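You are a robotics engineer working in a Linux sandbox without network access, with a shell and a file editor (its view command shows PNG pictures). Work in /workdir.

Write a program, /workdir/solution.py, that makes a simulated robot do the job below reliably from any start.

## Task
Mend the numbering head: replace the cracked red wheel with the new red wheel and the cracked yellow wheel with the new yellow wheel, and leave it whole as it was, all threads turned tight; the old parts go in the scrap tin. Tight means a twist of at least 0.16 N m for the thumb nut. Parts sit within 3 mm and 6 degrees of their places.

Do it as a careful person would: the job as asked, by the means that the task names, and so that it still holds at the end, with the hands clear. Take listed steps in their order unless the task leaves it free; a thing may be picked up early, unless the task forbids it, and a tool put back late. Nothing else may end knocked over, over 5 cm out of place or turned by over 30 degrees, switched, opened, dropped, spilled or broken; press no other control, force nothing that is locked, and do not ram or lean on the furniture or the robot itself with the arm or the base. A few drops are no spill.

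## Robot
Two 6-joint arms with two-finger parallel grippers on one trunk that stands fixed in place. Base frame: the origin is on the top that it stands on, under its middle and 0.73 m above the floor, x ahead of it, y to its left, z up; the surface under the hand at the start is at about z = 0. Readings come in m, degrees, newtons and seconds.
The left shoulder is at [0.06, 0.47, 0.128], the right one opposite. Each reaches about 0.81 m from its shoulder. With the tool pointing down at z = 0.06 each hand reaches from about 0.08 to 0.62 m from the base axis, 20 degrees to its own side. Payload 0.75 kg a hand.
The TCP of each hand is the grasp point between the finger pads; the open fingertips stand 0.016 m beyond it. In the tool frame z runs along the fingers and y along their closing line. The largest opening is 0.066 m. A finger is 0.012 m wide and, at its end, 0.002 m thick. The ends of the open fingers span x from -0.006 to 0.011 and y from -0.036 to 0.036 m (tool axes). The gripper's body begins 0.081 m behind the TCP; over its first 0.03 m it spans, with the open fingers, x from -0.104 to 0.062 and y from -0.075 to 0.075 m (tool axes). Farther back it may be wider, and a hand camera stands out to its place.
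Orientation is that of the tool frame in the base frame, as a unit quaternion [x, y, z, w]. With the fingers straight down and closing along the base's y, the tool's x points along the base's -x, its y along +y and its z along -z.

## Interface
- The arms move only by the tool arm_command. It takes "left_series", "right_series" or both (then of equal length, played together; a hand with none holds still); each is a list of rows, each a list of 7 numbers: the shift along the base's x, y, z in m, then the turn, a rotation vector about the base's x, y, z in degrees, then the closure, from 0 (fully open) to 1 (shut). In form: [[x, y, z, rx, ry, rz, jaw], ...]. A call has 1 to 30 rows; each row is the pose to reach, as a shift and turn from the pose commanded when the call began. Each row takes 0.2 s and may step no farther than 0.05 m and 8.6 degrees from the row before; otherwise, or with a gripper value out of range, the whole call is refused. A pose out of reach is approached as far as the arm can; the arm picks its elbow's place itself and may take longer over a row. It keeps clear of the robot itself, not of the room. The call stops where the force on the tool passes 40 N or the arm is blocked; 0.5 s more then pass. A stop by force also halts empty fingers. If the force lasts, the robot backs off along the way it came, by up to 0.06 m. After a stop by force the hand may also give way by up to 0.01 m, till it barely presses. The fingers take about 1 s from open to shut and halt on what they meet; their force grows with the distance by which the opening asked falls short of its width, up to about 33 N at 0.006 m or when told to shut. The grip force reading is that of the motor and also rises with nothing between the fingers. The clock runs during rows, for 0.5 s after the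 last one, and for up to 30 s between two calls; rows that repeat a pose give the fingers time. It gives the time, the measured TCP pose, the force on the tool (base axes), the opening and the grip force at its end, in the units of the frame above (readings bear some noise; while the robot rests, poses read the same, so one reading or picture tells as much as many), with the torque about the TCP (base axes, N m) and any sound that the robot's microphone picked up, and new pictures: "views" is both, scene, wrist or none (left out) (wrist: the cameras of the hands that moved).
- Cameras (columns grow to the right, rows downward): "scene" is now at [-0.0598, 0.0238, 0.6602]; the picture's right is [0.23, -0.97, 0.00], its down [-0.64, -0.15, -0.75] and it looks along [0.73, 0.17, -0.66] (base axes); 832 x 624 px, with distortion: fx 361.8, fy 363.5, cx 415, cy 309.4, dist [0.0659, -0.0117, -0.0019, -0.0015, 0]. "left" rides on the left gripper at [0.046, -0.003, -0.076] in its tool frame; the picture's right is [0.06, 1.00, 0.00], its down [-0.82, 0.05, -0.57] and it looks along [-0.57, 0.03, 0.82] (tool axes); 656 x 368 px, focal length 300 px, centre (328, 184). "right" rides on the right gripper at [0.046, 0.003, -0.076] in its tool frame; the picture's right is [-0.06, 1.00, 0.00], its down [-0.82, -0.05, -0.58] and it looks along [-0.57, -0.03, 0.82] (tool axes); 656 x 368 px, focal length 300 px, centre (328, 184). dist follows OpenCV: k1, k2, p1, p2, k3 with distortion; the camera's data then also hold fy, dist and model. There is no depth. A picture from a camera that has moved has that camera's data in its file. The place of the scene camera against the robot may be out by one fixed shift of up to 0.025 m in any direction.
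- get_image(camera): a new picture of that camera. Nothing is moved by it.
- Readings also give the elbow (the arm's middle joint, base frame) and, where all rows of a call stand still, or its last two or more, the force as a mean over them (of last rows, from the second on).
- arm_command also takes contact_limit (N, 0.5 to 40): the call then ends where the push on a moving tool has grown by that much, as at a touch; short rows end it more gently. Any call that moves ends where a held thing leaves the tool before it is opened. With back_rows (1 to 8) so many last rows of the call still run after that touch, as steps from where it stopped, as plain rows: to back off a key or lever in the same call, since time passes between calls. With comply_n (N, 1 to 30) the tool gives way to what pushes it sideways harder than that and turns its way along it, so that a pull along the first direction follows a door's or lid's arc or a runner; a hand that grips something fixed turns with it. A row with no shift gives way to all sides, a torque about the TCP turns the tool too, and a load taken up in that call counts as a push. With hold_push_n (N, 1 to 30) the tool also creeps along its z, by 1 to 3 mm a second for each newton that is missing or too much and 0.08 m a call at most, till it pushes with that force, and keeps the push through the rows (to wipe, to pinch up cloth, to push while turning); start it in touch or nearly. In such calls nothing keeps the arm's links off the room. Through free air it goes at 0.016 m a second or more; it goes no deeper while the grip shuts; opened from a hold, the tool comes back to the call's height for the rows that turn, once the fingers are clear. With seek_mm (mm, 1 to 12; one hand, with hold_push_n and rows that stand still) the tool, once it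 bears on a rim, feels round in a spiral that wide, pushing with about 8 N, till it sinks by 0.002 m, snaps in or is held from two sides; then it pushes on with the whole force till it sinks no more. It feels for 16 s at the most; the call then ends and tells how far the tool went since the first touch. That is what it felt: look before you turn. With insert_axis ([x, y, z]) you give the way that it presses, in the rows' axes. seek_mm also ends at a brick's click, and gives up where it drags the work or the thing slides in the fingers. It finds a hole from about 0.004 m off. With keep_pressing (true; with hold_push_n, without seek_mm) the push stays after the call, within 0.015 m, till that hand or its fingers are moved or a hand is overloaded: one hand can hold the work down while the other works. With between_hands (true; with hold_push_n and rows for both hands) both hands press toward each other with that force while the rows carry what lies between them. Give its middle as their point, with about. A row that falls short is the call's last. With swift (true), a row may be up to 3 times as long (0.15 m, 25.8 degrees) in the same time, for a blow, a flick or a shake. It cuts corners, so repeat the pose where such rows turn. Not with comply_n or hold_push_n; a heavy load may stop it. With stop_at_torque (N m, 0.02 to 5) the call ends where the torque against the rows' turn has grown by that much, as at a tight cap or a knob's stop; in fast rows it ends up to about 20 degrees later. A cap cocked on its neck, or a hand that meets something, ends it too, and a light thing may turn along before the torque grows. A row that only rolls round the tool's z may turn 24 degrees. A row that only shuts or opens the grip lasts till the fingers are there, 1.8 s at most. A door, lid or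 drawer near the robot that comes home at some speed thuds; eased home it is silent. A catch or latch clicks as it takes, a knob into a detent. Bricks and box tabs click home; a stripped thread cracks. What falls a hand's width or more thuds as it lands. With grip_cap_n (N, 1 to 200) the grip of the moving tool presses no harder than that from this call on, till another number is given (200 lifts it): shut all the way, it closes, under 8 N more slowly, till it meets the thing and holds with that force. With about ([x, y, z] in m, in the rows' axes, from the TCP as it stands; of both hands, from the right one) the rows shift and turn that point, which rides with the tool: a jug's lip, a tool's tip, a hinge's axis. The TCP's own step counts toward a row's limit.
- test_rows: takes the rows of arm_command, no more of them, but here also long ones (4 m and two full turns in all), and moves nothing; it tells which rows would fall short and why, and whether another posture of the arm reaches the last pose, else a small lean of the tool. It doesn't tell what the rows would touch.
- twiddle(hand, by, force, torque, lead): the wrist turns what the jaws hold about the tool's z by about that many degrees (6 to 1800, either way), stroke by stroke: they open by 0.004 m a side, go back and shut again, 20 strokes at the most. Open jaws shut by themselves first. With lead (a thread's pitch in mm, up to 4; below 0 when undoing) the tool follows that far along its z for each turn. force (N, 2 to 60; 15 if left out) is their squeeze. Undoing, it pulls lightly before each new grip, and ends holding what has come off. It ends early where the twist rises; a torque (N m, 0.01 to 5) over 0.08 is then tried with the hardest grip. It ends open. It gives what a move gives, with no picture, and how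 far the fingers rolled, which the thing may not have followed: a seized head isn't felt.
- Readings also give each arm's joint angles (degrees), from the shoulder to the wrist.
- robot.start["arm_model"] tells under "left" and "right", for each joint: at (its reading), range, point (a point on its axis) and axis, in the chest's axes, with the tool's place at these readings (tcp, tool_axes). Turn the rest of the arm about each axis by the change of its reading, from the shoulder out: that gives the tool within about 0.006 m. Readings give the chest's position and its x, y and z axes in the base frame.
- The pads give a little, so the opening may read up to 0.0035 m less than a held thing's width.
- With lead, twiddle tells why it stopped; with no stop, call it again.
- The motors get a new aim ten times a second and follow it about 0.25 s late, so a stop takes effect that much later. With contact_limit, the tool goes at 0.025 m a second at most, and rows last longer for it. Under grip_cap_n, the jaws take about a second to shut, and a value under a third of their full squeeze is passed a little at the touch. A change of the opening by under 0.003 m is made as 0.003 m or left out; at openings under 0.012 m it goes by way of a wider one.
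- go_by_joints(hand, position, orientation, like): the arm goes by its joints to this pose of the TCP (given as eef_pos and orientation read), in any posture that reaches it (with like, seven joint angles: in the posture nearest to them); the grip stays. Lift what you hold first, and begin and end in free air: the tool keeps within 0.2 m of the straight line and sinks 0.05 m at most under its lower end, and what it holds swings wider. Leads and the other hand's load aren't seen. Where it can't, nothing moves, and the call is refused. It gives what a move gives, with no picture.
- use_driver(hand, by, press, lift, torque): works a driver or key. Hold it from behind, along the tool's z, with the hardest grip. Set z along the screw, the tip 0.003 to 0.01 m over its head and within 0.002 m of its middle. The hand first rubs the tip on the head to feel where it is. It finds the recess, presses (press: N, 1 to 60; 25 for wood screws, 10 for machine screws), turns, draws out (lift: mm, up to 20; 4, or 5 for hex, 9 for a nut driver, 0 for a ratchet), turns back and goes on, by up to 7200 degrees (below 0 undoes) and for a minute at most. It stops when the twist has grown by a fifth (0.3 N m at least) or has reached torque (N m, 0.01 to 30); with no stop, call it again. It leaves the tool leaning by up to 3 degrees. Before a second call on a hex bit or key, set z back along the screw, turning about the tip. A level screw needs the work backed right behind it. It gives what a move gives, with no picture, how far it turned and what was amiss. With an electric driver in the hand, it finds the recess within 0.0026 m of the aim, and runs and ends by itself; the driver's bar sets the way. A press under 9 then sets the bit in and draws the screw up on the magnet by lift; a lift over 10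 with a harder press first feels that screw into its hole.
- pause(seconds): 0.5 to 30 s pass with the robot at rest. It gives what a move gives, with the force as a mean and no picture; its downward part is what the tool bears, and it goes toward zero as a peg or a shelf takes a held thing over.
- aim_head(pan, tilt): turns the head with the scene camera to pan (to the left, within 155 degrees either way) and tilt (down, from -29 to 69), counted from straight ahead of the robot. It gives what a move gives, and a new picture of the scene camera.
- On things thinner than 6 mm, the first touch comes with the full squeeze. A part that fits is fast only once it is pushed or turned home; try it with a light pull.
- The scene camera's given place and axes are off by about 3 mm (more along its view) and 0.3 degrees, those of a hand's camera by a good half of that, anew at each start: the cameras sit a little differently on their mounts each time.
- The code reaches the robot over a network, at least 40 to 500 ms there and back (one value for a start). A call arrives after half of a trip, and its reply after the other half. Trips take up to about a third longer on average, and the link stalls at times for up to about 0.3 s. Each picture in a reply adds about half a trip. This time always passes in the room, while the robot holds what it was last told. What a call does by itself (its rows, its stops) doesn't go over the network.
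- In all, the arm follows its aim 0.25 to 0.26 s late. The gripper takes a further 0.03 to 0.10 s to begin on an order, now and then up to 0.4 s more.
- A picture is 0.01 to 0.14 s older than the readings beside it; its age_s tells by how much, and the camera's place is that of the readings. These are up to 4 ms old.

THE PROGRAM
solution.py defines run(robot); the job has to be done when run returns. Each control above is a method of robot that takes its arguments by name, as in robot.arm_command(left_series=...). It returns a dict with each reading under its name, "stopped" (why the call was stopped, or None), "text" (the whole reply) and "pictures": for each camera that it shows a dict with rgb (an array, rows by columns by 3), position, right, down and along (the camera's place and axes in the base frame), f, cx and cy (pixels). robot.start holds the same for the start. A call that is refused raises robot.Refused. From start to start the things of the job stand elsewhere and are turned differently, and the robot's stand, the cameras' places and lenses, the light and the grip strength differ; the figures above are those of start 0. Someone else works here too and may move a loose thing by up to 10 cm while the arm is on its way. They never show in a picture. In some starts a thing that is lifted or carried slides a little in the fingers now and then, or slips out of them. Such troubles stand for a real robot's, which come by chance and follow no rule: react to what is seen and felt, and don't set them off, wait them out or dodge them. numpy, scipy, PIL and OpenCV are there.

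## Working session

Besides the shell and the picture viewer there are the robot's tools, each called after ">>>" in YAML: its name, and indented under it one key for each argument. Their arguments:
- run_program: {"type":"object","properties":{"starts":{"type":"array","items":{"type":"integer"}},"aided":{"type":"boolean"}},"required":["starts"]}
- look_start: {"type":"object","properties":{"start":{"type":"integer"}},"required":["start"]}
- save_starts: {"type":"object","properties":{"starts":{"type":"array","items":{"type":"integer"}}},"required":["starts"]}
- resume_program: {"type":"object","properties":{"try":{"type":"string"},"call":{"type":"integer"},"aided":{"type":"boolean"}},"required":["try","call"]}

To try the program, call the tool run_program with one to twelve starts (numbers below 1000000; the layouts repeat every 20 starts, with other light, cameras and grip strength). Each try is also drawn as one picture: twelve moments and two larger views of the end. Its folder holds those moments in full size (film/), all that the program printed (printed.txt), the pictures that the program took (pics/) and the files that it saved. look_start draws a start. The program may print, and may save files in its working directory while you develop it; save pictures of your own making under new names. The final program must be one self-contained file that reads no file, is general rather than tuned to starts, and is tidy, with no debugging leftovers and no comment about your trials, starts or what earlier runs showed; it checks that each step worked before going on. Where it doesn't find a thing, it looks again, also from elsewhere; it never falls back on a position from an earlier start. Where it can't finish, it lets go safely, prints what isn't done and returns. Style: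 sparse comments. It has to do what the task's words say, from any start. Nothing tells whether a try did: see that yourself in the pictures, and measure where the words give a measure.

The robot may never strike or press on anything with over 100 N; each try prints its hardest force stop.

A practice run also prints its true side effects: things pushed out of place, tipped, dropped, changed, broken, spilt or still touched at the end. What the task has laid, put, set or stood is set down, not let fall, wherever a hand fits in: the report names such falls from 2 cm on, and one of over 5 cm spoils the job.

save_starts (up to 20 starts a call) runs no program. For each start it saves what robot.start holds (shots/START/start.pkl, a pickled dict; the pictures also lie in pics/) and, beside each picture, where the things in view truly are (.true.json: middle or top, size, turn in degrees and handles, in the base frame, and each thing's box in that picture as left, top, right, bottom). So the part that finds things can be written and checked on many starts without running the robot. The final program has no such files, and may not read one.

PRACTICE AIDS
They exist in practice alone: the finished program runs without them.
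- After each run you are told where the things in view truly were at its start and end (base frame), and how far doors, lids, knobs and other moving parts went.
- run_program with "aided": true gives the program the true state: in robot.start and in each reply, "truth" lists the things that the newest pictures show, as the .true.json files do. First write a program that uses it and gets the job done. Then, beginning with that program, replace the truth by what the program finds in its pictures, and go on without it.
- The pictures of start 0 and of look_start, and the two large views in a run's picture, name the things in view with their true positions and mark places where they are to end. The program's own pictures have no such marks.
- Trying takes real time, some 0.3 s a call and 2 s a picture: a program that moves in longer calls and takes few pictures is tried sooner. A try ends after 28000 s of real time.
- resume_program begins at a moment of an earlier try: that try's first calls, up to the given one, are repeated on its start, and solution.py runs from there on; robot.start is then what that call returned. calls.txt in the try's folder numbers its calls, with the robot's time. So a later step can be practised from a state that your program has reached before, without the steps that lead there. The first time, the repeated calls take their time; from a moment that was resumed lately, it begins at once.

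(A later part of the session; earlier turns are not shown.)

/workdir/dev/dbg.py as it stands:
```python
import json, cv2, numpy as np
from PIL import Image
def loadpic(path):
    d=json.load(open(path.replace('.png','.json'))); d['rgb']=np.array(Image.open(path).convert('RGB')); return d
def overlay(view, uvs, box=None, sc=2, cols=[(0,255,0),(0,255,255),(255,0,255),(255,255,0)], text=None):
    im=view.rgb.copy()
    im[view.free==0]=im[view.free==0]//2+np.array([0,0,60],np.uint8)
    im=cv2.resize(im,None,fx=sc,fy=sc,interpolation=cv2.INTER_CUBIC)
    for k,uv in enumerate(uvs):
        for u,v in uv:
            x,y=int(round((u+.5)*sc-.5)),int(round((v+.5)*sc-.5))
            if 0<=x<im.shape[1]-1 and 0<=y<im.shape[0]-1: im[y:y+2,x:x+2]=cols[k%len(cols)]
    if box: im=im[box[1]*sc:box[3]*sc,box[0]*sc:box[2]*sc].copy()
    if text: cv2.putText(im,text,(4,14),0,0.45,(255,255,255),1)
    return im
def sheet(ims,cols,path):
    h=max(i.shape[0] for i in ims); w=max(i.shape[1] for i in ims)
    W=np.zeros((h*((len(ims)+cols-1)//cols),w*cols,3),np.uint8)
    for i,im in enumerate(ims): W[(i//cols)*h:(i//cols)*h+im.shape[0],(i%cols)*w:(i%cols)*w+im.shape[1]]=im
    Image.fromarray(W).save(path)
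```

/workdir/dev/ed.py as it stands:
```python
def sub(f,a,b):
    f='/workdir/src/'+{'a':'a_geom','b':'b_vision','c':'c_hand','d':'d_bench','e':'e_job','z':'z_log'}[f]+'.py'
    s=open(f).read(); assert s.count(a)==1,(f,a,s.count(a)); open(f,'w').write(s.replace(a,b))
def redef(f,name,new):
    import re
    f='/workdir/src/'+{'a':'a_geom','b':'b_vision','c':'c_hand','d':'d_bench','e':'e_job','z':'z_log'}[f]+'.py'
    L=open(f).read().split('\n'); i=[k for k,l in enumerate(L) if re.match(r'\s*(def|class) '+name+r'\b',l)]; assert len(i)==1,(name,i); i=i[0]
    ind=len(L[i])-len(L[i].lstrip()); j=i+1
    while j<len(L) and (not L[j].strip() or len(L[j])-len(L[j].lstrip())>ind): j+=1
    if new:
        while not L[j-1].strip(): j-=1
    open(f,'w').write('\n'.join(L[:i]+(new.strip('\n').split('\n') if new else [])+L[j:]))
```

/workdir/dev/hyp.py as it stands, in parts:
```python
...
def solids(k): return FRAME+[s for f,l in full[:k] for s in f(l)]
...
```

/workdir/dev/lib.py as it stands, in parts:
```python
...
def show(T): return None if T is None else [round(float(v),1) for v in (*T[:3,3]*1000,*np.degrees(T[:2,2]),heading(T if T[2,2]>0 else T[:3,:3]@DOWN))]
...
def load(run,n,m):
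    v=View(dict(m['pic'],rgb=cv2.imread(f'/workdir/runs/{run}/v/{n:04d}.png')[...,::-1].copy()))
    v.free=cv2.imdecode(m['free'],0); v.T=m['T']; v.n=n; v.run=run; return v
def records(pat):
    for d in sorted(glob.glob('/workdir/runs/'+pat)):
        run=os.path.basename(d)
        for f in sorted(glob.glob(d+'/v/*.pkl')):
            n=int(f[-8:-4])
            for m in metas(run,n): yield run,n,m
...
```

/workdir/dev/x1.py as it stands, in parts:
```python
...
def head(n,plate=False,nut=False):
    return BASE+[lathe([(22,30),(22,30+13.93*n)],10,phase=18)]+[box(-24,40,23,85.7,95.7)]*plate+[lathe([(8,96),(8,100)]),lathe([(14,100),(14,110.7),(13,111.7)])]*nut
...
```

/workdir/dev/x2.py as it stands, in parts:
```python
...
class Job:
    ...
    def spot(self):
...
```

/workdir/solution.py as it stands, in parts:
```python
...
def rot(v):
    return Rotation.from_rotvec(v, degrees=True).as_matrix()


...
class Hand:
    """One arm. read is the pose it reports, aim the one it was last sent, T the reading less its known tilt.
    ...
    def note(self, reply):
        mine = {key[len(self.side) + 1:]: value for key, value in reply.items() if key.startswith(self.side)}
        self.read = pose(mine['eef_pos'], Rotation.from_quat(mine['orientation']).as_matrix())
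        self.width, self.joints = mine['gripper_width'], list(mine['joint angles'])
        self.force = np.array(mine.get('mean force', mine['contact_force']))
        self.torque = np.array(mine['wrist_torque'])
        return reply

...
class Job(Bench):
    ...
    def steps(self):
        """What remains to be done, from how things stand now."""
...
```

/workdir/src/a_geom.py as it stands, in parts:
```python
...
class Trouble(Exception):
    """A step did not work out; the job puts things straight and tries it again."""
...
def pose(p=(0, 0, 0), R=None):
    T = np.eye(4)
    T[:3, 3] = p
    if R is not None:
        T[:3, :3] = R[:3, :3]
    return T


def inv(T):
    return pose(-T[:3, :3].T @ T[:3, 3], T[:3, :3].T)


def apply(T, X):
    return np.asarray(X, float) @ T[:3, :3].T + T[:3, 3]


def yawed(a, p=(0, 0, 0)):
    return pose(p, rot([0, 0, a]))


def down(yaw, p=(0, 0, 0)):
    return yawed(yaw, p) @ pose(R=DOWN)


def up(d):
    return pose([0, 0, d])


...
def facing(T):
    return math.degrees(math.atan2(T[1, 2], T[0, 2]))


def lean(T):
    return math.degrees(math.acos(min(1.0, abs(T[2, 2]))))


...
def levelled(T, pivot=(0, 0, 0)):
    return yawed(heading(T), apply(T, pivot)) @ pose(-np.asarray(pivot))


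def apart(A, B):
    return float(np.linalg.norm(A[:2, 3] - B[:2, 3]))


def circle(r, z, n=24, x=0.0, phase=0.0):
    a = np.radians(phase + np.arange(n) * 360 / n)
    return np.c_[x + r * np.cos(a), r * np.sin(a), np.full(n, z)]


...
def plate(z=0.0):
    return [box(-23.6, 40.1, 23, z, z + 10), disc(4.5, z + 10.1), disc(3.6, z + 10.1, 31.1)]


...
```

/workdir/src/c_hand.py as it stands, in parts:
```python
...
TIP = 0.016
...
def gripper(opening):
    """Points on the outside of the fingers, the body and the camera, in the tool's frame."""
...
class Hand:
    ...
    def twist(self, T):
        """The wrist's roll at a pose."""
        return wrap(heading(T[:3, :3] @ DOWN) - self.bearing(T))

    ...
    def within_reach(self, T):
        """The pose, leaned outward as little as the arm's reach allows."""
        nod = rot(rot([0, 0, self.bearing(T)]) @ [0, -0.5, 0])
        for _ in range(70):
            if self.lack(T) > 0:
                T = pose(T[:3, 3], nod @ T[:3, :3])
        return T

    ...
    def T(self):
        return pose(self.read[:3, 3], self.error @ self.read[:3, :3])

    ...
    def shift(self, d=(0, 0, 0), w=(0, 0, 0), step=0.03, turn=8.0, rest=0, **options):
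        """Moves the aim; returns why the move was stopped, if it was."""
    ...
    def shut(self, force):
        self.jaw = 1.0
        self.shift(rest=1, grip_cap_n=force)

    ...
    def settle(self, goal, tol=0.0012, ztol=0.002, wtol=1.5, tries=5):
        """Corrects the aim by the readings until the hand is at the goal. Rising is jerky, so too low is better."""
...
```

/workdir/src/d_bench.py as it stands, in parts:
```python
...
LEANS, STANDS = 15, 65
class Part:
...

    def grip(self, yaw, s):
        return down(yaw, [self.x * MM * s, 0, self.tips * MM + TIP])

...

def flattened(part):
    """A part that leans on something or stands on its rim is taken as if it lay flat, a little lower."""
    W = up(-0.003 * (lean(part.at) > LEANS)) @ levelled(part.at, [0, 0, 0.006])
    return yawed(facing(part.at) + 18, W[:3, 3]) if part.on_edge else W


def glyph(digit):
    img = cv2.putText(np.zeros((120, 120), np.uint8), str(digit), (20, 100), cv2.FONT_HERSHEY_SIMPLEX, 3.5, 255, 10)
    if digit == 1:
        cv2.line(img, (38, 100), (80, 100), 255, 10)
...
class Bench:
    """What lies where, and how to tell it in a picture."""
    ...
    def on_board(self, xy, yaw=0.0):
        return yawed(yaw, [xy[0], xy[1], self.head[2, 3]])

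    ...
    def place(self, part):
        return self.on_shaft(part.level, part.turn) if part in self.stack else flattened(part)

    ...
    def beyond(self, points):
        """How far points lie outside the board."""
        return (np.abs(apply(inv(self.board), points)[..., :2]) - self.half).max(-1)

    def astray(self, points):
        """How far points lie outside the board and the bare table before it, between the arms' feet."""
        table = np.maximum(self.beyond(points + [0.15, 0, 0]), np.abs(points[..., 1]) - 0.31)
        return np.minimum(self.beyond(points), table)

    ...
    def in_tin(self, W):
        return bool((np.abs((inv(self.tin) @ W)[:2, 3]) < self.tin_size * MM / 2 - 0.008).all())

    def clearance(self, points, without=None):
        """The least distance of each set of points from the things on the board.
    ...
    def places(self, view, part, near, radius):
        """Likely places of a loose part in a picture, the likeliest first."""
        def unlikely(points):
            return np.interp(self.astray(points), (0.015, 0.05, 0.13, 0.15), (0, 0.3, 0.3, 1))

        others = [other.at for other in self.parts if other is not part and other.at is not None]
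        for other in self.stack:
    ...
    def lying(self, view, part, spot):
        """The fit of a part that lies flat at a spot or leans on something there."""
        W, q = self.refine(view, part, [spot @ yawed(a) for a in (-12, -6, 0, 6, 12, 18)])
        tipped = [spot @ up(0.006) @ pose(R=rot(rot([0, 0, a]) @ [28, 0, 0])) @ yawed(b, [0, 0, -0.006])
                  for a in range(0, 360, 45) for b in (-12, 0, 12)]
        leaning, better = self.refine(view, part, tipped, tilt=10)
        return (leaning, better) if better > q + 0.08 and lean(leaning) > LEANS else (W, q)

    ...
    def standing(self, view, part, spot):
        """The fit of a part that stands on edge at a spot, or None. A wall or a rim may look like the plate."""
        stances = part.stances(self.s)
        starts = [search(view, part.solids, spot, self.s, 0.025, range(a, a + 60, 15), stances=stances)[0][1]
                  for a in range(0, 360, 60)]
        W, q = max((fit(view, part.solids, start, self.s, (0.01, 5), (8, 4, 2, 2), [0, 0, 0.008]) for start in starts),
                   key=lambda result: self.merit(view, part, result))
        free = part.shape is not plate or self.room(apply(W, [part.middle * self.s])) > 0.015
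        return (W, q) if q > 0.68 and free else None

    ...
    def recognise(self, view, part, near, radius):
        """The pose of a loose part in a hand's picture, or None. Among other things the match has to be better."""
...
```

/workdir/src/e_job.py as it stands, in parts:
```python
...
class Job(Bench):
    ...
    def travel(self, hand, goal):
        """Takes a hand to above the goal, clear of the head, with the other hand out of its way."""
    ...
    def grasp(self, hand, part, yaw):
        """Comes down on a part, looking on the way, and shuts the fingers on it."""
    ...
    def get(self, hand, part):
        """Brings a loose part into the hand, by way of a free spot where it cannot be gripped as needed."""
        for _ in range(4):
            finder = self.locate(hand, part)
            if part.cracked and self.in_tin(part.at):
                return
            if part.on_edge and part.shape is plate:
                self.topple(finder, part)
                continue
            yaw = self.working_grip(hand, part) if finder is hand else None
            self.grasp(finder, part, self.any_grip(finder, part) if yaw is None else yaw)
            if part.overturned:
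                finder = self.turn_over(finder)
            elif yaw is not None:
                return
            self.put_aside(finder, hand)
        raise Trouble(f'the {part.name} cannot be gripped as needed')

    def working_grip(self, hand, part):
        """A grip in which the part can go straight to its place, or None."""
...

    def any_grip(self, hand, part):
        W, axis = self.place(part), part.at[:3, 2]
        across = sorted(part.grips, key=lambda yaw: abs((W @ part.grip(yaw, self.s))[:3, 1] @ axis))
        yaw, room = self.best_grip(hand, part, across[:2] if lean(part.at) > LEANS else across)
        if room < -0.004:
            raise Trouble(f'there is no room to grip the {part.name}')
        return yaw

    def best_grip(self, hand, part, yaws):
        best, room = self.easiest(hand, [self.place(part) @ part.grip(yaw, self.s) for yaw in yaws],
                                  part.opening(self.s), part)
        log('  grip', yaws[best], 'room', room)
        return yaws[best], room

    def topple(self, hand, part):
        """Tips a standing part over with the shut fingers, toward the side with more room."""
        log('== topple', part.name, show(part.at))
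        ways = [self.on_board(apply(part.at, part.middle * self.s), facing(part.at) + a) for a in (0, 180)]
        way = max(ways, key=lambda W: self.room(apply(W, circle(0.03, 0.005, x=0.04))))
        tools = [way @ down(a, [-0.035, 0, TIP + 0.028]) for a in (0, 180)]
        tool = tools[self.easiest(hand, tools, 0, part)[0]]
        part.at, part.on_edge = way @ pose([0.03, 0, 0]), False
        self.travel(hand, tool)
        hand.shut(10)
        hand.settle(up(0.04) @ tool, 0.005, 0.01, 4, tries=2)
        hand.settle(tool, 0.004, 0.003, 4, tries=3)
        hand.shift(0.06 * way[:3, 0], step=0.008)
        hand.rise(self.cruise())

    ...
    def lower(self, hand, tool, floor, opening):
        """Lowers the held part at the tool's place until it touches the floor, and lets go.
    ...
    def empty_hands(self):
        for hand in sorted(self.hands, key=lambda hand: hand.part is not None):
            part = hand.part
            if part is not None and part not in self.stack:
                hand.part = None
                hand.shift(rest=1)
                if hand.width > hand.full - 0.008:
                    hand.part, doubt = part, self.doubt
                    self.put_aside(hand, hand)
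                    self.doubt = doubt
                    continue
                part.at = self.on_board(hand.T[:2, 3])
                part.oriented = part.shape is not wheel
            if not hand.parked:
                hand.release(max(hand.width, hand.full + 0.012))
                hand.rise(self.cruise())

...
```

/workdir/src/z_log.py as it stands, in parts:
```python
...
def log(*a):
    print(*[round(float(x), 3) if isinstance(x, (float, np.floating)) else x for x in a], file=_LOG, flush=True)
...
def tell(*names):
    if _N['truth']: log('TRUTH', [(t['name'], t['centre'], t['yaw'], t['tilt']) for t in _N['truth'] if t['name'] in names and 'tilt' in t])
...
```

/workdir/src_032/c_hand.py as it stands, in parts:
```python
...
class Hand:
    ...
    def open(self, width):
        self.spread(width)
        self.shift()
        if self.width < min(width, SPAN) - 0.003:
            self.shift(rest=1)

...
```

View /workdir/pics/m.png

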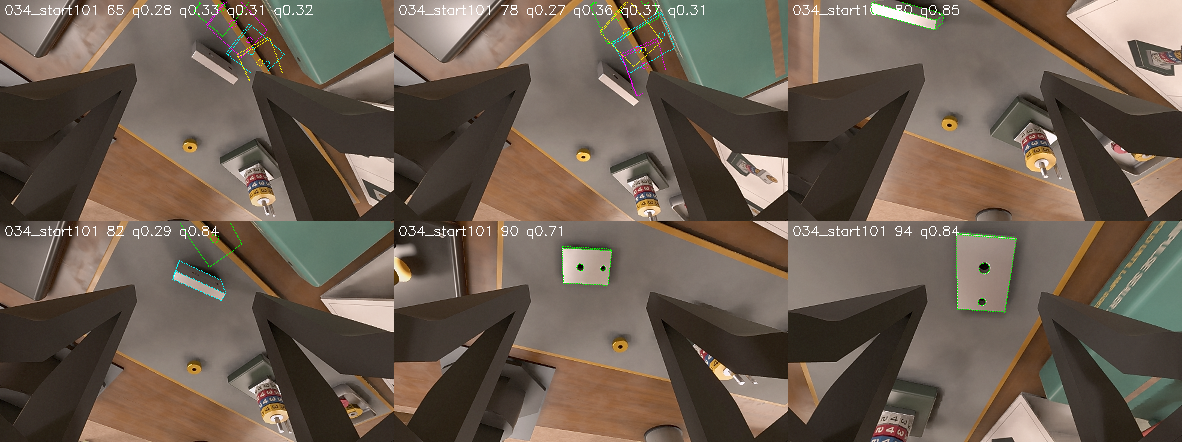

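```bash
cd /workdir && cat > /tmp/e2.py <<'EOF'
exec(open('dev/ed.py').read())
redef('d','room','''
    def room(self, points, part):
        """How far each set of points lies from the board's rim and from the other things on it."""
        return np.minimum(self.clearance(points, part), -0.01 - self.beyond(points).max(-1))
''')
sub('d',"self.room(apply(W, [part.middle * self.s])) > 0.015","self.room(apply(W, [part.middle * self.s]), part) > 0.015")
sub('e',"self.room(apply(W, circle(0.03, 0.005, x=0.04))))","self.room(apply(W, circle(0.03, 0.005, x=0.04)), part))")
sub('d','''        def unlikely(points):
''','''        def unlikely(points):
            if part.on_edge and part.shape is plate:
                return self.room(points[..., None, :], part) < 0.015
''')
EOF
python /tmp/e2.py
cat > dev/t101.py <<'EOF'
exec(open('dev/lib.py').read())
B=Bench(); B.stack=[B.white,B.red,B.blue,B.yellow]; k=0; seen=set()
for run,n,m in records('034*'):
    if m.get('name')=='head' and m['q']>0.55:
        B.head=levelled(m['W']); B.s=m['s']; k+=1
        if k<5: B.board=B.head.copy(); B.half=np.array([.343,.138])
    if m.get('name')=='tin': B.tin=levelled(m['W'])
    if n in seen or n>91: continue
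    if 'near' in m or m.get('name')=='scene' and n>10 and B.tin is not None:
        seen.add(n); v=load(run,n,m); B.plate.on_edge=True; t=time.time()
        if 'near' in m: print(n,show(B.recognise(v,B.plate,m['near'],0.12)),round(time.time()-t,1))
        else: print(n,'scene',[show(W)[:2] for W in B.places(v,B.plate,B.on_board(B.board[:2,3]),0.5)],round(time.time()-t,1))
EOF
python dev/t101.py
```

```text
19 [412.4, 390.6, 30.4, -54.2, -18.7, 109.5] 3.5
21 scene [[404.8, -166.5], [331.3, -169.9], [382.7, -167.2], [406.4, 373.1]] 3.7
25 None 5.1
28 None 5.0
31 None 5.0
34 None 4.9
36 [413.1, 390.0, 30.0, -54.1, -18.9, -70.5] 3.6
38 [408.7, 389.6, 30.4, -54.1, -18.8, 109.6] 3.5
40 None 4.8
42 None 4.6
45 None 5.1
47 None 5.0
49 None 4.8
51 None 4.5
53 None 5.0
57 [374.5, -88.2, 45.0, 56.7, 4.4, -86.3] 4.0
59 [434.7, -32.9, 38.8, 57.2, 2.6, -179.5] 3.4
61 None 4.7
65 [412.1, 390.3, 30.1, -54.1, -18.8, -70.9] 3.4
67 scene [[331.3, -169.9], [385.4, -167.2], [404.8, -166.5], [409.1, 373.1]] 3.3
69 None 4.9
71 None 4.7
73 [407.2, -104.0, 37.6, 4.6, -57.1, 94.6] 3.8
75 None 4.8
78 [413.0, 389.9, 29.7, -54.1, -18.7, -70.5] 3.4
80 [408.8, 389.6, 30.7, -54.2, -18.7, 109.7] 3.5
82 [411.9, 389.7, 30.1, -54.1, -18.9, -70.7] 3.6
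90 None 4.5
```

```bash
cd /workdir && cat > dev/reg.py <<'EOF'
exec(open('dev/lib.py').read())
cur=None; seen=set(); tot=bad=0
for run,n,m in records(sys.argv[1]):
    if run!=cur: cur=run; B=Bench(); B.stack=[]; k=0; P={p.name:p for p in B.parts}
    if m.get('name')=='head' and m['q']>0.55:
        B.head=levelled(m['W']); B.s=m['s']; k+=1
        if k<5: B.board=B.head.copy(); B.half=np.array([.343,.138])
    if m.get('name')=='tin': B.tin=levelled(m['W'])
    if 'near' in m and m['q']>0.58 and (run,n) not in seen and m['name'] in P:
        seen.add((run,n)); v=load(run,n,m); part=P[m['name']]
        W=B.recognise(v,part,m['near'],0.03 if part.cracked and B.in_tin(m['W']) else 0.12); tot+=1
        if W is None or apart(W,m['W'])>0.003 or abs(lean(W)-lean(m['W']))>8:
            bad+=1; print(run,n,m['name'],round(m['q'],2),show(m['W']),'->',show(W))
print(tot,bad)
EOF
nproc; (python dev/reg.py '030_start[45]*' & python dev/reg.py '030_start[67]*' & python dev/reg.py '03[12]*' & python dev/reg.py '021*' & wait)
```

```text
2
56 0
031_start1 87 red wheel 0.63 [337.5, 278.1, 22.8, 20.9, -15.1, 25.8] -> [334.8, 279.4, 25.0, 50.4, -26.9, -26.9]
031_start1 112 red wheel 0.76 [331.8, 279.0, 23.6, 51.1, -25.3, -24.0] -> None
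031_start16 225 thumb nut 0.6 [286.7, 392.5, 11.1, -0.3, -0.3, 12.5] -> [294.2, 388.1, 12.5, -51.2, 25.6, 153.0]
031_start16 239 thumb nut 0.61 [282.1, 394.3, 8.0, 0.3, 0.8, 18.8] -> [293.7, 387.6, 13.6, -51.1, 25.8, 152.9]
031_start16 250 thumb nut 0.59 [284.8, 395.5, -1.8, 0.4, -0.6, -9.7] -> [294.2, 390.3, 10.9, -50.9, 26.3, 152.3]
031_start16 278 thumb nut 0.67 [279.2, 417.5, -14.9, -0.1, -0.2, -6.9] -> [289.7, 401.5, 13.1, -51.6, 25.0, 154.1]
031_start16 280 thumb nut 0.58 [321.1, 537.3, 10.7, 0.1, 0.3, -6.5] -> [290.6, 394.2, 9.2, -50.8, 26.4, 152.5]
031_start16 297 thumb nut 0.64 [515.3, -156.3, -1.5, -0.1, 0.2, 5.5] -> None
031_start16 300 thumb nut 0.73 [437.9, -178.1, 8.1, -0.0, -0.1, -0.3] -> [429.2, -176.9, 20.5, 57.2, -3.5, -3.5]
031_start2 49 red wheel 0.82 [154.6, 72.6, 1.4, 0.3, 0.9, 11.8] -> [155.7, 69.8, -7.9, 0.3, 0.8, 11.8]
031_start2 209 thumb nut 0.67 [388.0, 188.7, 22.3, 0.7, -1.1, -12.0] -> [386.4, 193.4, 19.9, 6.2, -16.9, -10.1]
031_start2 251 thumb nut 0.6 [377.2, 187.3, 7.7, 0.2, 0.6, -6.0] -> [387.6, 180.1, 13.2, -49.1, 29.6, 148.7]
031_start2 253 thumb nut 0.6 [376.7, 187.6, 7.3, -0.2, 0.0, 7.4] -> [386.4, 181.3, 15.7, -48.2, 30.9, 147.5]
031_start2 267 thumb nut 0.64 [376.8, 188.0, 4.6, -0.1, -0.4, 1.8] -> [386.3, 182.3, 13.6, -48.3, 30.7, 147.3]
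031_start2 281 thumb nut 0.62 [385.8, 185.2, -5.6, 0.2, -0.3, -0.3] -> [385.6, 183.2, 14.7, -48.1, 31.0, 147.6]
031_start2 304 thumb nut 0.66 [375.9, 204.7, -11.3, -0.3, -0.2, 17.4] -> [368.6, 198.0, 12.6, 48.2, -30.8, -32.4]
031_start4 18 yellow wheel 0.82 [448.2, 388.1, 11.8, 0.4, 1.7, 24.5] -> [449.8, 391.2, 22.3, 0.9, 1.1, 24.5]
031_start4 44 yellow wheel 0.8 [372.5, 235.5, 11.9, 0.2, -0.2, 8.6] -> [370.3, 237.6, 22.3, 0.3, -0.2, 8.6]
031_start4 72 yellow wheel 0.76 [375.2, 232.3, 25.0, 28.7, -30.0, 16.9] -> [371.7, 235.6, 34.6, 39.1, -41.7, -46.6]
031_start4 319 thumb nut 0.61 [341.6, 83.8, 14.7, 0.1, 0.5, 22.5] -> None
031_start4 338 thumb nut 0.61 [251.5, -214.6, 29.3, 8.2, 56.3, 81.0] -> None
031_start4 342 thumb nut 0.61 [312.0, -202.3, 32.8, -8.3, -56.1, -85.6] -> None
031_start4 344 thumb nut 0.6 [255.2, -213.8, 23.7, 7.2, 56.5, 88.6] -> None
031_start4 352 thumb nut 0.59 [333.7, -202.8, 24.5, -9.7, -56.2, -111.9] -> None
031_start4 354 thumb nut 0.66 [274.3, -217.2, 29.4, 8.5, 56.3, 82.0] -> None
031_start4 359 thumb nut 0.59 [508.8, 113.4, 29.7, -56.3, 5.1, 163.0] -> None
031_start4 361 thumb nut 0.65 [487.4, 46.2, 28.7, 56.7, -8.5, -20.3] -> None
031_start4 394 thumb nut 0.66 [340.3, 84.5, 9.6, 0.1, 0.2, -0.5] -> None
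032_start2 19 red wheel 0.76 [298.5, 216.2, 15.5, 2.0, 1.5, 24.6] -> [295.2, 215.0, 3.7, 2.4, 0.7, 24.5]
032_start2 42 red wheel 0.76 [310.1, 192.9, 15.1, 1.5, 1.6, 25.6] -> [307.8, 190.7, 3.7, 1.4, 1.6, 25.6]
032_start2 87 red wheel 0.79 [301.5, 194.7, 30.4, 27.5, -50.2, -61.4] -> [305.1, 190.4, 20.5, 26.5, -50.7, -63.0]
032_start2 110 red wheel 0.75 [302.1, 194.4, 33.6, 26.2, -51.0, -62.9] -> None
032_start2 133 red wheel 0.77 [302.4, 198.8, 17.9, -0.2, 0.7, 11.1] -> [303.7, 196.1, 6.5, 0.1, 0.8, 11.1]
032_start2 170 red wheel 0.77 [253.1, -49.8, 14.1, -0.6, -0.7, 31.8] -> [255.8, -48.3, 3.6, -0.8, -0.7, -4.1]
032_start4 18 yellow wheel 0.83 [448.7, 387.9, 12.3, 1.0, 1.2, 24.5] -> [450.4, 390.8, 22.6, 0.8, 1.4, 24.5]
032_start4 65 yellow wheel 0.77 [371.9, 231.1, 8.6, 0.1, -0.1, 8.9] -> [369.5, 233.6, 18.3, -0.1, -0.3, 9.0]
032_start4 86 yellow wheel 0.79 [377.4, 232.8, 11.2, 0.3, -0.1, 1.3] -> [374.5, 233.7, 22.1, 0.2, -0.0, 1.3]
032_start4 108 yellow wheel 0.79 [377.2, 232.8, 9.7, -0.1, -0.4, 1.3] -> [374.8, 235.6, 20.0, -0.1, -0.4, 1.3]
032_start4 128 yellow wheel 0.8 [372.4, 234.4, 11.0, 0.5, -0.1, 2.0] -> [369.5, 235.3, 22.0, 0.6, -0.3, 2.1]
032_start7 109 red wheel 0.77 [344.1, 336.7, 25.7, 49.2, -29.3, -30.8] -> None
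032_start7 343 thumb nut 0.73 [431.0, 377.1, 8.0, 1.2, -0.6, -11.4] -> [430.2, 377.6, 16.1, 13.7, -11.7, -12.5]
032_start7 375 thumb nut 0.71 [435.2, 376.1, 10.5, -49.0, 29.7, 148.7] -> None
032_start7 397 thumb nut 0.72 [426.6, 371.3, 2.2, -0.3, -0.5, 19.5] -> [426.3, 371.4, 13.6, 19.3, 5.1, -11.0]
77 43
030_start47 613 thumb nut 0.6 [553.9, -26.1, 11.3, -0.1, -0.8, -5.2] -> [575.2, -19.4, -3.4, -30.5, -8.0, -9.2]
78 1
113 0
```

```bash
cd /workdir && cat dev/sl.py; for r in 020 021 022 023 024 025 026 027 028 029 030; do for d in runs/${r}_start*; do [ -f $d/log.txt ] && grep -v "aim-read" $d/log.txt | awk -v d=$(basename $d) '/^  #/{p2=p1;p1=$0} /^== /{s=$0} /taken/{split(p1,a," "); t=a[2]; tk=p1} /TROUBLE.*slipped/{split(p1,b," "); match(tk,/> p \[[^]]*\]/); x=substr(tk,RSTART,RLENGTH); match(p1,/\(.*> p \[[^]]*\]/); print d, substr(s,4), "dt", b[2]-t, "from", x, "|", substr(p1,RSTART,RLENGTH)}'; done; done | cut -c1-200
```

```text
import re,glob,sys,math
for f in sorted(sum((glob.glob(f'/workdir/runs/{p}*/log.txt') for p in sys.argv[1:]),[])):
    L=open(f).read().split('\n'); head=None; last=prev=None
    for i,l in enumerate(L):
        m=re.match(r'\s+head \[([-\d.]+), ([-\d.]+), ([-\d.]+)',l)
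        if m: head=list(map(float,m.groups()))
        m=re.match(r'\s+#(\d+).*> p \[([-\d.]+), ([-\d.]+), ([-\d.]+)',l)
        if m: prev,last=last,list(map(float,m.groups()))
        m=re.match(r'TROUBLE the (.*) slipped',l)
        if m and head:
            name=m.group(1); seen=None
            for k in L[i:]:
                q=re.match(r'\s+see \d+ '+name+r' q[\d.]+ \[(.*)\]',k)
                if q: seen=list(map(float,q.group(1).split(',')))
                if k.startswith('== grasp '+name): break
            d=lambda a,b: round(math.hypot(a[0]-b[0],a[1]-b[1]))
            print(f.split('/')[-2],int(last[0]),name[-9:],'z',round(last[3]),'fromhead',d(last[1:],head),'|',seen and ('went',d(seen,last[1:]),'head',d(seen,head),'z',round(seen[2]-head[2]),'lean',round(math.hypot(*seen[3:5]))))
020_start0 put aside cracked yellow wheel dt 11 from > p [347.8, 21.0, 102.6] | ('5r', [-183.0, -72.5, -7.6, 0.8, 0.5, 5.0]) > p [163.5, -51.3, 177.8]
020_start13 put aside end plate dt 19 from > p [318.9, 152.7, 104.8] | ('8r', [0.0, 0.0, -30.0, 0.0, 0.0, 0.0]) > p [308.6, 374.3, 40.5]
020_start15 bring blue wheel dt 4 from > p [307.7, 455.7, 23.3] | ('8r', [-73.9, -305.6, 0.7, -0.9, 1.5, -52.5]) > p [233.0, 153.2, 170.9]
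020_start15 bring thumb nut dt 1 from > p [282.1, 305.2, 23.4] | ('6r', [0.0, 0.0, 150.5, 0.0, 0.0, -0.0]) > p [279.0, 306.9, 121.4]
020_start17 bring thumb nut dt 2 from > p [315.8, 199.2, 28.5] | ('6r', [0.0, 0.0, 151.4, 0.0, 0.0, -0.0]) > p [314.9, 200.5, 160.2]
021_start43 bring thumb nut dt 1 from > p [257.3, 153.3, 25.9] | ('6r', [0.0, 0.0, 151.3, 0.0, 0.0, 0.0]) > p [256.3, 155.3, 121.1]
021_start48 put aside thumb nut dt 13 from > p [315.7, 214.5, 135.2] | ('6r', [58.4, 203.4, -6.7, 1.8, -0.6, 24.2]) > p [323.0, 226.2, 188.7]
021_start49 scrap cracked yellow wheel dt 2 from > p [252.6, -2.1, 20.6] | ('6r', [0.0, 0.0, 159.0, 0.0, 0.0, 0.0]) > p [252.5, -1.0, 150.0]
021_start49 bring end plate dt 4 from > p [351.7, 343.5, 23.1] | ('7r', [-121.8, -234.5, 1.0, -0.8, -3.0, -25.6]) > p [265.6, 178.4, 177.2]
029_start35 put aside end plate dt 13 from > p [319.8, 165.9, 98.8] | ('5r', [88.9, 158.1, -8.1, -2.2, -2.2, 18.6]) > p [407.5, 321.1, 172.4]
029_start35 bring yellow wheel dt 4 from > p [437.2, 426.9, 23.3] | ('4r', [0.0, 0.0, 0.0, -2.3, -4.6, 81.1]) > p [438.0, 425.4, 166.4]
029_start39 put aside red wheel dt 12 from > p [188.9, -15.0, 287.4] | ('4r', [-0.6, 0.9, -98.5, 0.4, -0.1, -0.4]) > p [259.7, 5.0, 73.7]
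029_start39 put aside blue wheel dt 13 from > p [351.8, 113.4, 82.0] | ('3r', [85.4, 2.2, -12.5, -0.5, -0.0, -0.1]) > p [440.2, 260.0, 172.7]
030_start42 put aside end plate dt 15 from > p [323.6, 63.3, 107.6] | ('3r', [-81.6, -43.2, -4.8, -0.7, -1.6, -0.4]) > p [366.1, 284.7, 174.9]
030_start42 bring end plate dt 4 from > p [366.7, 282.6, 23.0] | ('7r', [-135.0, -223.8, 2.4, -1.3, -2.3, -26.1]) > p [263.6, 112.7, 180.1]
030_start47 bring thumb nut dt 5 from > p [285.3, 326.3, 32.1] | ('9r', [0.0, 0.0, 0.0, 6.1, -1.1, 195.2]) > p [282.2, 326.1, 177.4]
030_start50 bring end plate dt 4 from > p [280.0, 274.5, 24.9] | ('6r', [-57.4, -209.2, 1.6, -0.7, -0.4, -15.8]) > p [223.3, 68.5, 175.5]
030_start50 put aside end plate dt 8 from > p [217.2, 66.3, 23.2] | ('5r', [-5.1, 2.3, -102.8, -0.1, -0.1, 0.3]) > p [324.0, 206.1, 83.7]
030_start50 bring thumb nut dt 6 from > p [235.6, 191.2, 29.8] | ('3r', [-11.4, -109.7, -3.7, -3.1, -0.5, 1.0]) > p [223.8, 85.7, 170.4]
030_start53 put aside yellow wheel dt 2 from > p [356.8, 492.6, 22.8] | ('6r', [0.0, 0.0, 156.6, 0.0, 0.0, 0.0]) > p [352.3, 492.4, 141.7]
030_start60 put aside yellow wheel dt 8 from > p [493.9, 317.7, 31.9] | ('5r', [4.0, -2.7, -103.5, 0.1, 0.5, 0.5]) > p [437.5, 129.0, 80.6]
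030_start78 bring end plate dt 2 from > p [213.9, 164.0, 34.2] | ('6r', [0.0, 0.0, 157.6, 0.0, -0.0, -0.0]) > p [214.1, 165.4, 127.2]
```

```bash
cd /workdir && for f in runs/0{20,21,29,30,31,32}_*/log.txt; do awk -v f=$f '/^  grip /{g=$4} /^== grasp/{if(g!=""&&g<0.006)print f,$0,g; g=""} /no room/{print f,$0,g}' $f; done | cut -c1-150
cat > /tmp/e3.py <<'EOF'
exec(open('dev/ed.py').read())
redef('d','flattened','''
def flattened(part):
    """A wheel or nut that leans on something or stands on its rim is taken as if it lay flat, a little lower."""
    leans = lean(part.at) > LEANS
    if leans and part.shape is plate:
        return part.at @ up(0.002)
    W = up(-0.003 * leans) @ levelled(part.at, [0, 0, 0.006])
    return yawed(facing(part.at) + 18, W[:3, 3]) if part.on_edge else W
''')
sub('d','''        tipped = [''','''        if part.shape is nut or self.astray(spot[:3, 3]) > 0.025:
            return W, q
        tipped = [''')
sub('d',"self.room(apply(W, [part.middle * self.s]), part) > 0.015","self.room(apply(W, part.solids[0].points * self.s), part) > 0.01")
redef('e','topple','''
    def nudge(self, hand, part):
        """Pushes a part into the open with the shut fingers, which tips a standing one over; False if there is no way."""
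        def rooms(way, tool):
            path = np.outer((0, 0.04, 0.08), way[:3, 0])[:, None]
            fingers = self.clearance(apply(hand.within_reach(tool), gripper(0)) + path, part).min()
            return min(fingers, 0.01), self.room(corners + 0.7 * path[1:], part).clip(max=0.04).mean() / 3

        corners = apply(part.at, part.solids[0].points * self.s)
        middle = corners.mean(0)
        height = TIP + max(middle[2] - self.head[2, 3] - 0.004, 0) + 0.009 * part.on_edge
        pushes = []
        for a in range(0, 360, 180 if part.on_edge else 15):
            way = self.on_board(middle, facing(part.at) + a)
            back = apply(inv(way), corners)[:, 0].min() - 0.025
            tools = [way @ down(yaw, [back, 0, height]) for yaw in range(0, 360, 90)]
            pushes += [(way, tool) for tool in tools if abs(hand.twist(tool)) < 150]
        way, tool = max(pushes, key=lambda push: sum(rooms(*push)))
        log('== nudge', part.name, show(part.at), show(way), show(tool), rooms(way, tool))
        if rooms(way, tool)[0] < 0.004:
            return False
        self.travel(hand, tool)
        hand.shut(10)
        hand.settle(up(0.045) @ tool, 0.003, 0.005, 3, tries=3)
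        part.lost_at(way @ pose([0.045, 0, 0]))
        hand.shift([0, 0, tool[2, 3] - hand.T[2, 3]], step=0.005, contact_limit=5)
        hand.shift(0.08 * way[:3, 0], step=0.005, contact_limit=7)
        return True
''')
sub('d','''    def grip(self, yaw, s):''','''    def lost_at(self, W):
        self.at, self.on_edge, self.oriented = W, False, self.shape is not wheel

    def grip(self, yaw, s):''')
sub('e','''                part.at = self.on_board(hand.T[:2, 3])
                part.oriented = part.shape is not wheel
''','''                part.lost_at(self.on_board(hand.T[:2, 3]))
''')
sub('e','''            if part.on_edge and part.shape is plate:
                self.topple(finder, part)
                continue
            yaw = self.working_grip(hand, part) if finder is hand else None
            self.grasp(finder, part, self.any_grip(finder, part) if yaw is None else yaw)
''','''            yaw = self.working_grip(hand, part) if finder is hand else None
            makeshift, room = self.any_grip(finder, part)
            if room < 0 and self.nudge(finder, part):
                continue
            if room < -0.004:
                raise Trouble(f'there is no room to grip the {part.name}')
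            self.grasp(finder, part, makeshift if yaw is None else yaw)
''')
redef('e','any_grip','''
    def any_grip(self, hand, part):
        if part.on_edge and part.shape is plate:
            return None, -1
        W, axis = self.place(part), part.at[:3, 2]
        across = sorted(part.grips, key=lambda yaw: abs((W @ part.grip(yaw, self.s))[:3, 1] @ axis))
        return self.best_grip(hand, part, across[:2] if lean(part.at) > LEANS else across)
''')
EOF
python /tmp/e3.py && python dev/t101.py | grep -v None
```

```text
runs/030_start42/log.txt == grasp yellow wheel left -90 0.004
runs/030_start50/log.txt == grasp end plate left 0 0.004
runs/030_start52/log.txt == grasp yellow wheel left -126 0.002
runs/030_start53/log.txt == grasp yellow wheel left -90 0.003
runs/030_start53/log.txt == grasp yellow wheel left 54 0.003
runs/030_start55/log.txt == grasp yellow wheel left 18 0.003
runs/030_start59/log.txt == grasp red wheel left -162 0.004
runs/030_start60/log.txt == grasp yellow wheel left 162 0.004
runs/030_start68/log.txt == grasp yellow wheel left 90 0.004
runs/030_start71/log.txt == grasp yellow wheel left 162 0.004
runs/030_start78/log.txt == grasp yellow wheel left 162 0.004
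19 [412.4, 390.6, 30.4, -54.2, -18.7, 109.5] 3.4
21 scene [[404.8, -166.5], [331.3, -169.9], [382.7, -167.2], [406.4, 373.1]] 3.3
36 [413.1, 390.0, 30.0, -54.1, -18.9, -70.5] 3.3
38 [408.7, 389.6, 30.4, -54.1, -18.8, 109.6] 3.2
57 [458.2, -89.2, 23.3, 57.2, 3.6, 91.6] 3.4
65 [412.1, 390.3, 30.1, -54.1, -18.8, -70.9] 3.3
67 scene [[331.3, -169.9], [385.4, -167.2], [404.8, -166.5], [409.1, 373.1]] 3.5
78 [413.0, 389.9, 29.7, -54.1, -18.7, -70.5] 3.3
80 [408.8, 389.6, 30.7, -54.2, -18.7, 109.7] 3.3
82 [411.9, 389.7, 30.1, -54.1, -18.9, -70.7] 3.3
```

```bash
cd /workdir && python - <<'EOF'
exec(open('dev/ed.py').read())
sub('d',"self.s), part) > 0.01\n","self.s), part) > 0.015\n")
sub('d',"part) < 0.015\n","part) < 0.02\n")
sub('e','''"""Pushes a part into the open with the shut fingers, which tips a standing one over; False if there is no way."""''','''"""Pushes a part into the open with the shut fingers, which tips a standing one over; False if it cannot."""''')
EOF
cat > dev/x_drop.py <<'EOF'
import random
_S = dict(job=None, drops=Counter(), rng=None)
_play = Hand.play
def _drop_play(self, path, **options):
    job, part = _S['job'], self.part
    if part and part not in job.stack and not options and lean(self.T) < 30 and sum(_S['drops'].values()) < 11:
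        key = job.steps()[0][0]
        for i, row in enumerate(path):
            p = self.read[:3, 3] + row[:3]
            d = np.hypot(*(p - job.head[:3, 3])[:2])
            rate = (0.3 if 0.035 < d < 0.115 else 0.02) * (0.35 if part.shape is wheel else 1.3)
            if _S['drops'][key] < (1 if part.shape is wheel else 3) and p[2] > 0.12 and _S['rng'].random() < rate:
                _S['drops'][key] += 1
                log('== DROP', part.name, p * 1000)
                path = list(path[:i + 1]) + [path[min(i + 1, len(path) - 1)]]
                rows = [[*map(float, r), self.jaw if k < i - 1 else 0.0] for k, r in enumerate(path)]
                self.note(self.robot.arm_command(**{self.side + '_series': rows}))
                self.aim = pose(self.aim[:3, 3] + rows[-1][:3], rot(rows[-1][3:6]) @ self.aim[:3, :3])
                return _play(self, [[0] * 6] * 2)
    return _play(self, path, **options)
Hand.play = _drop_play
_locate = Job.locate
def _loc(self, hand, part):
    try: return _locate(self, hand, part)
    finally: tell(part.name)
Job.locate = _loc
def _run(robot):
    _S['job'] = job = Job(robot)
    _S['rng'] = random.Random(int(abs(robot.start['left_eef_pos'][0]) * 1e4) + SEED)
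    job.run()
BUDGET = 26
SEED = 0
EOF
cat src/[a-e]_*.py src/z_log.py dev/x_drop.py > solution.py; python -m pyflakes solution.py | head; cp -r src src_035
```

```text
python3.13: No module named pyflakes
```

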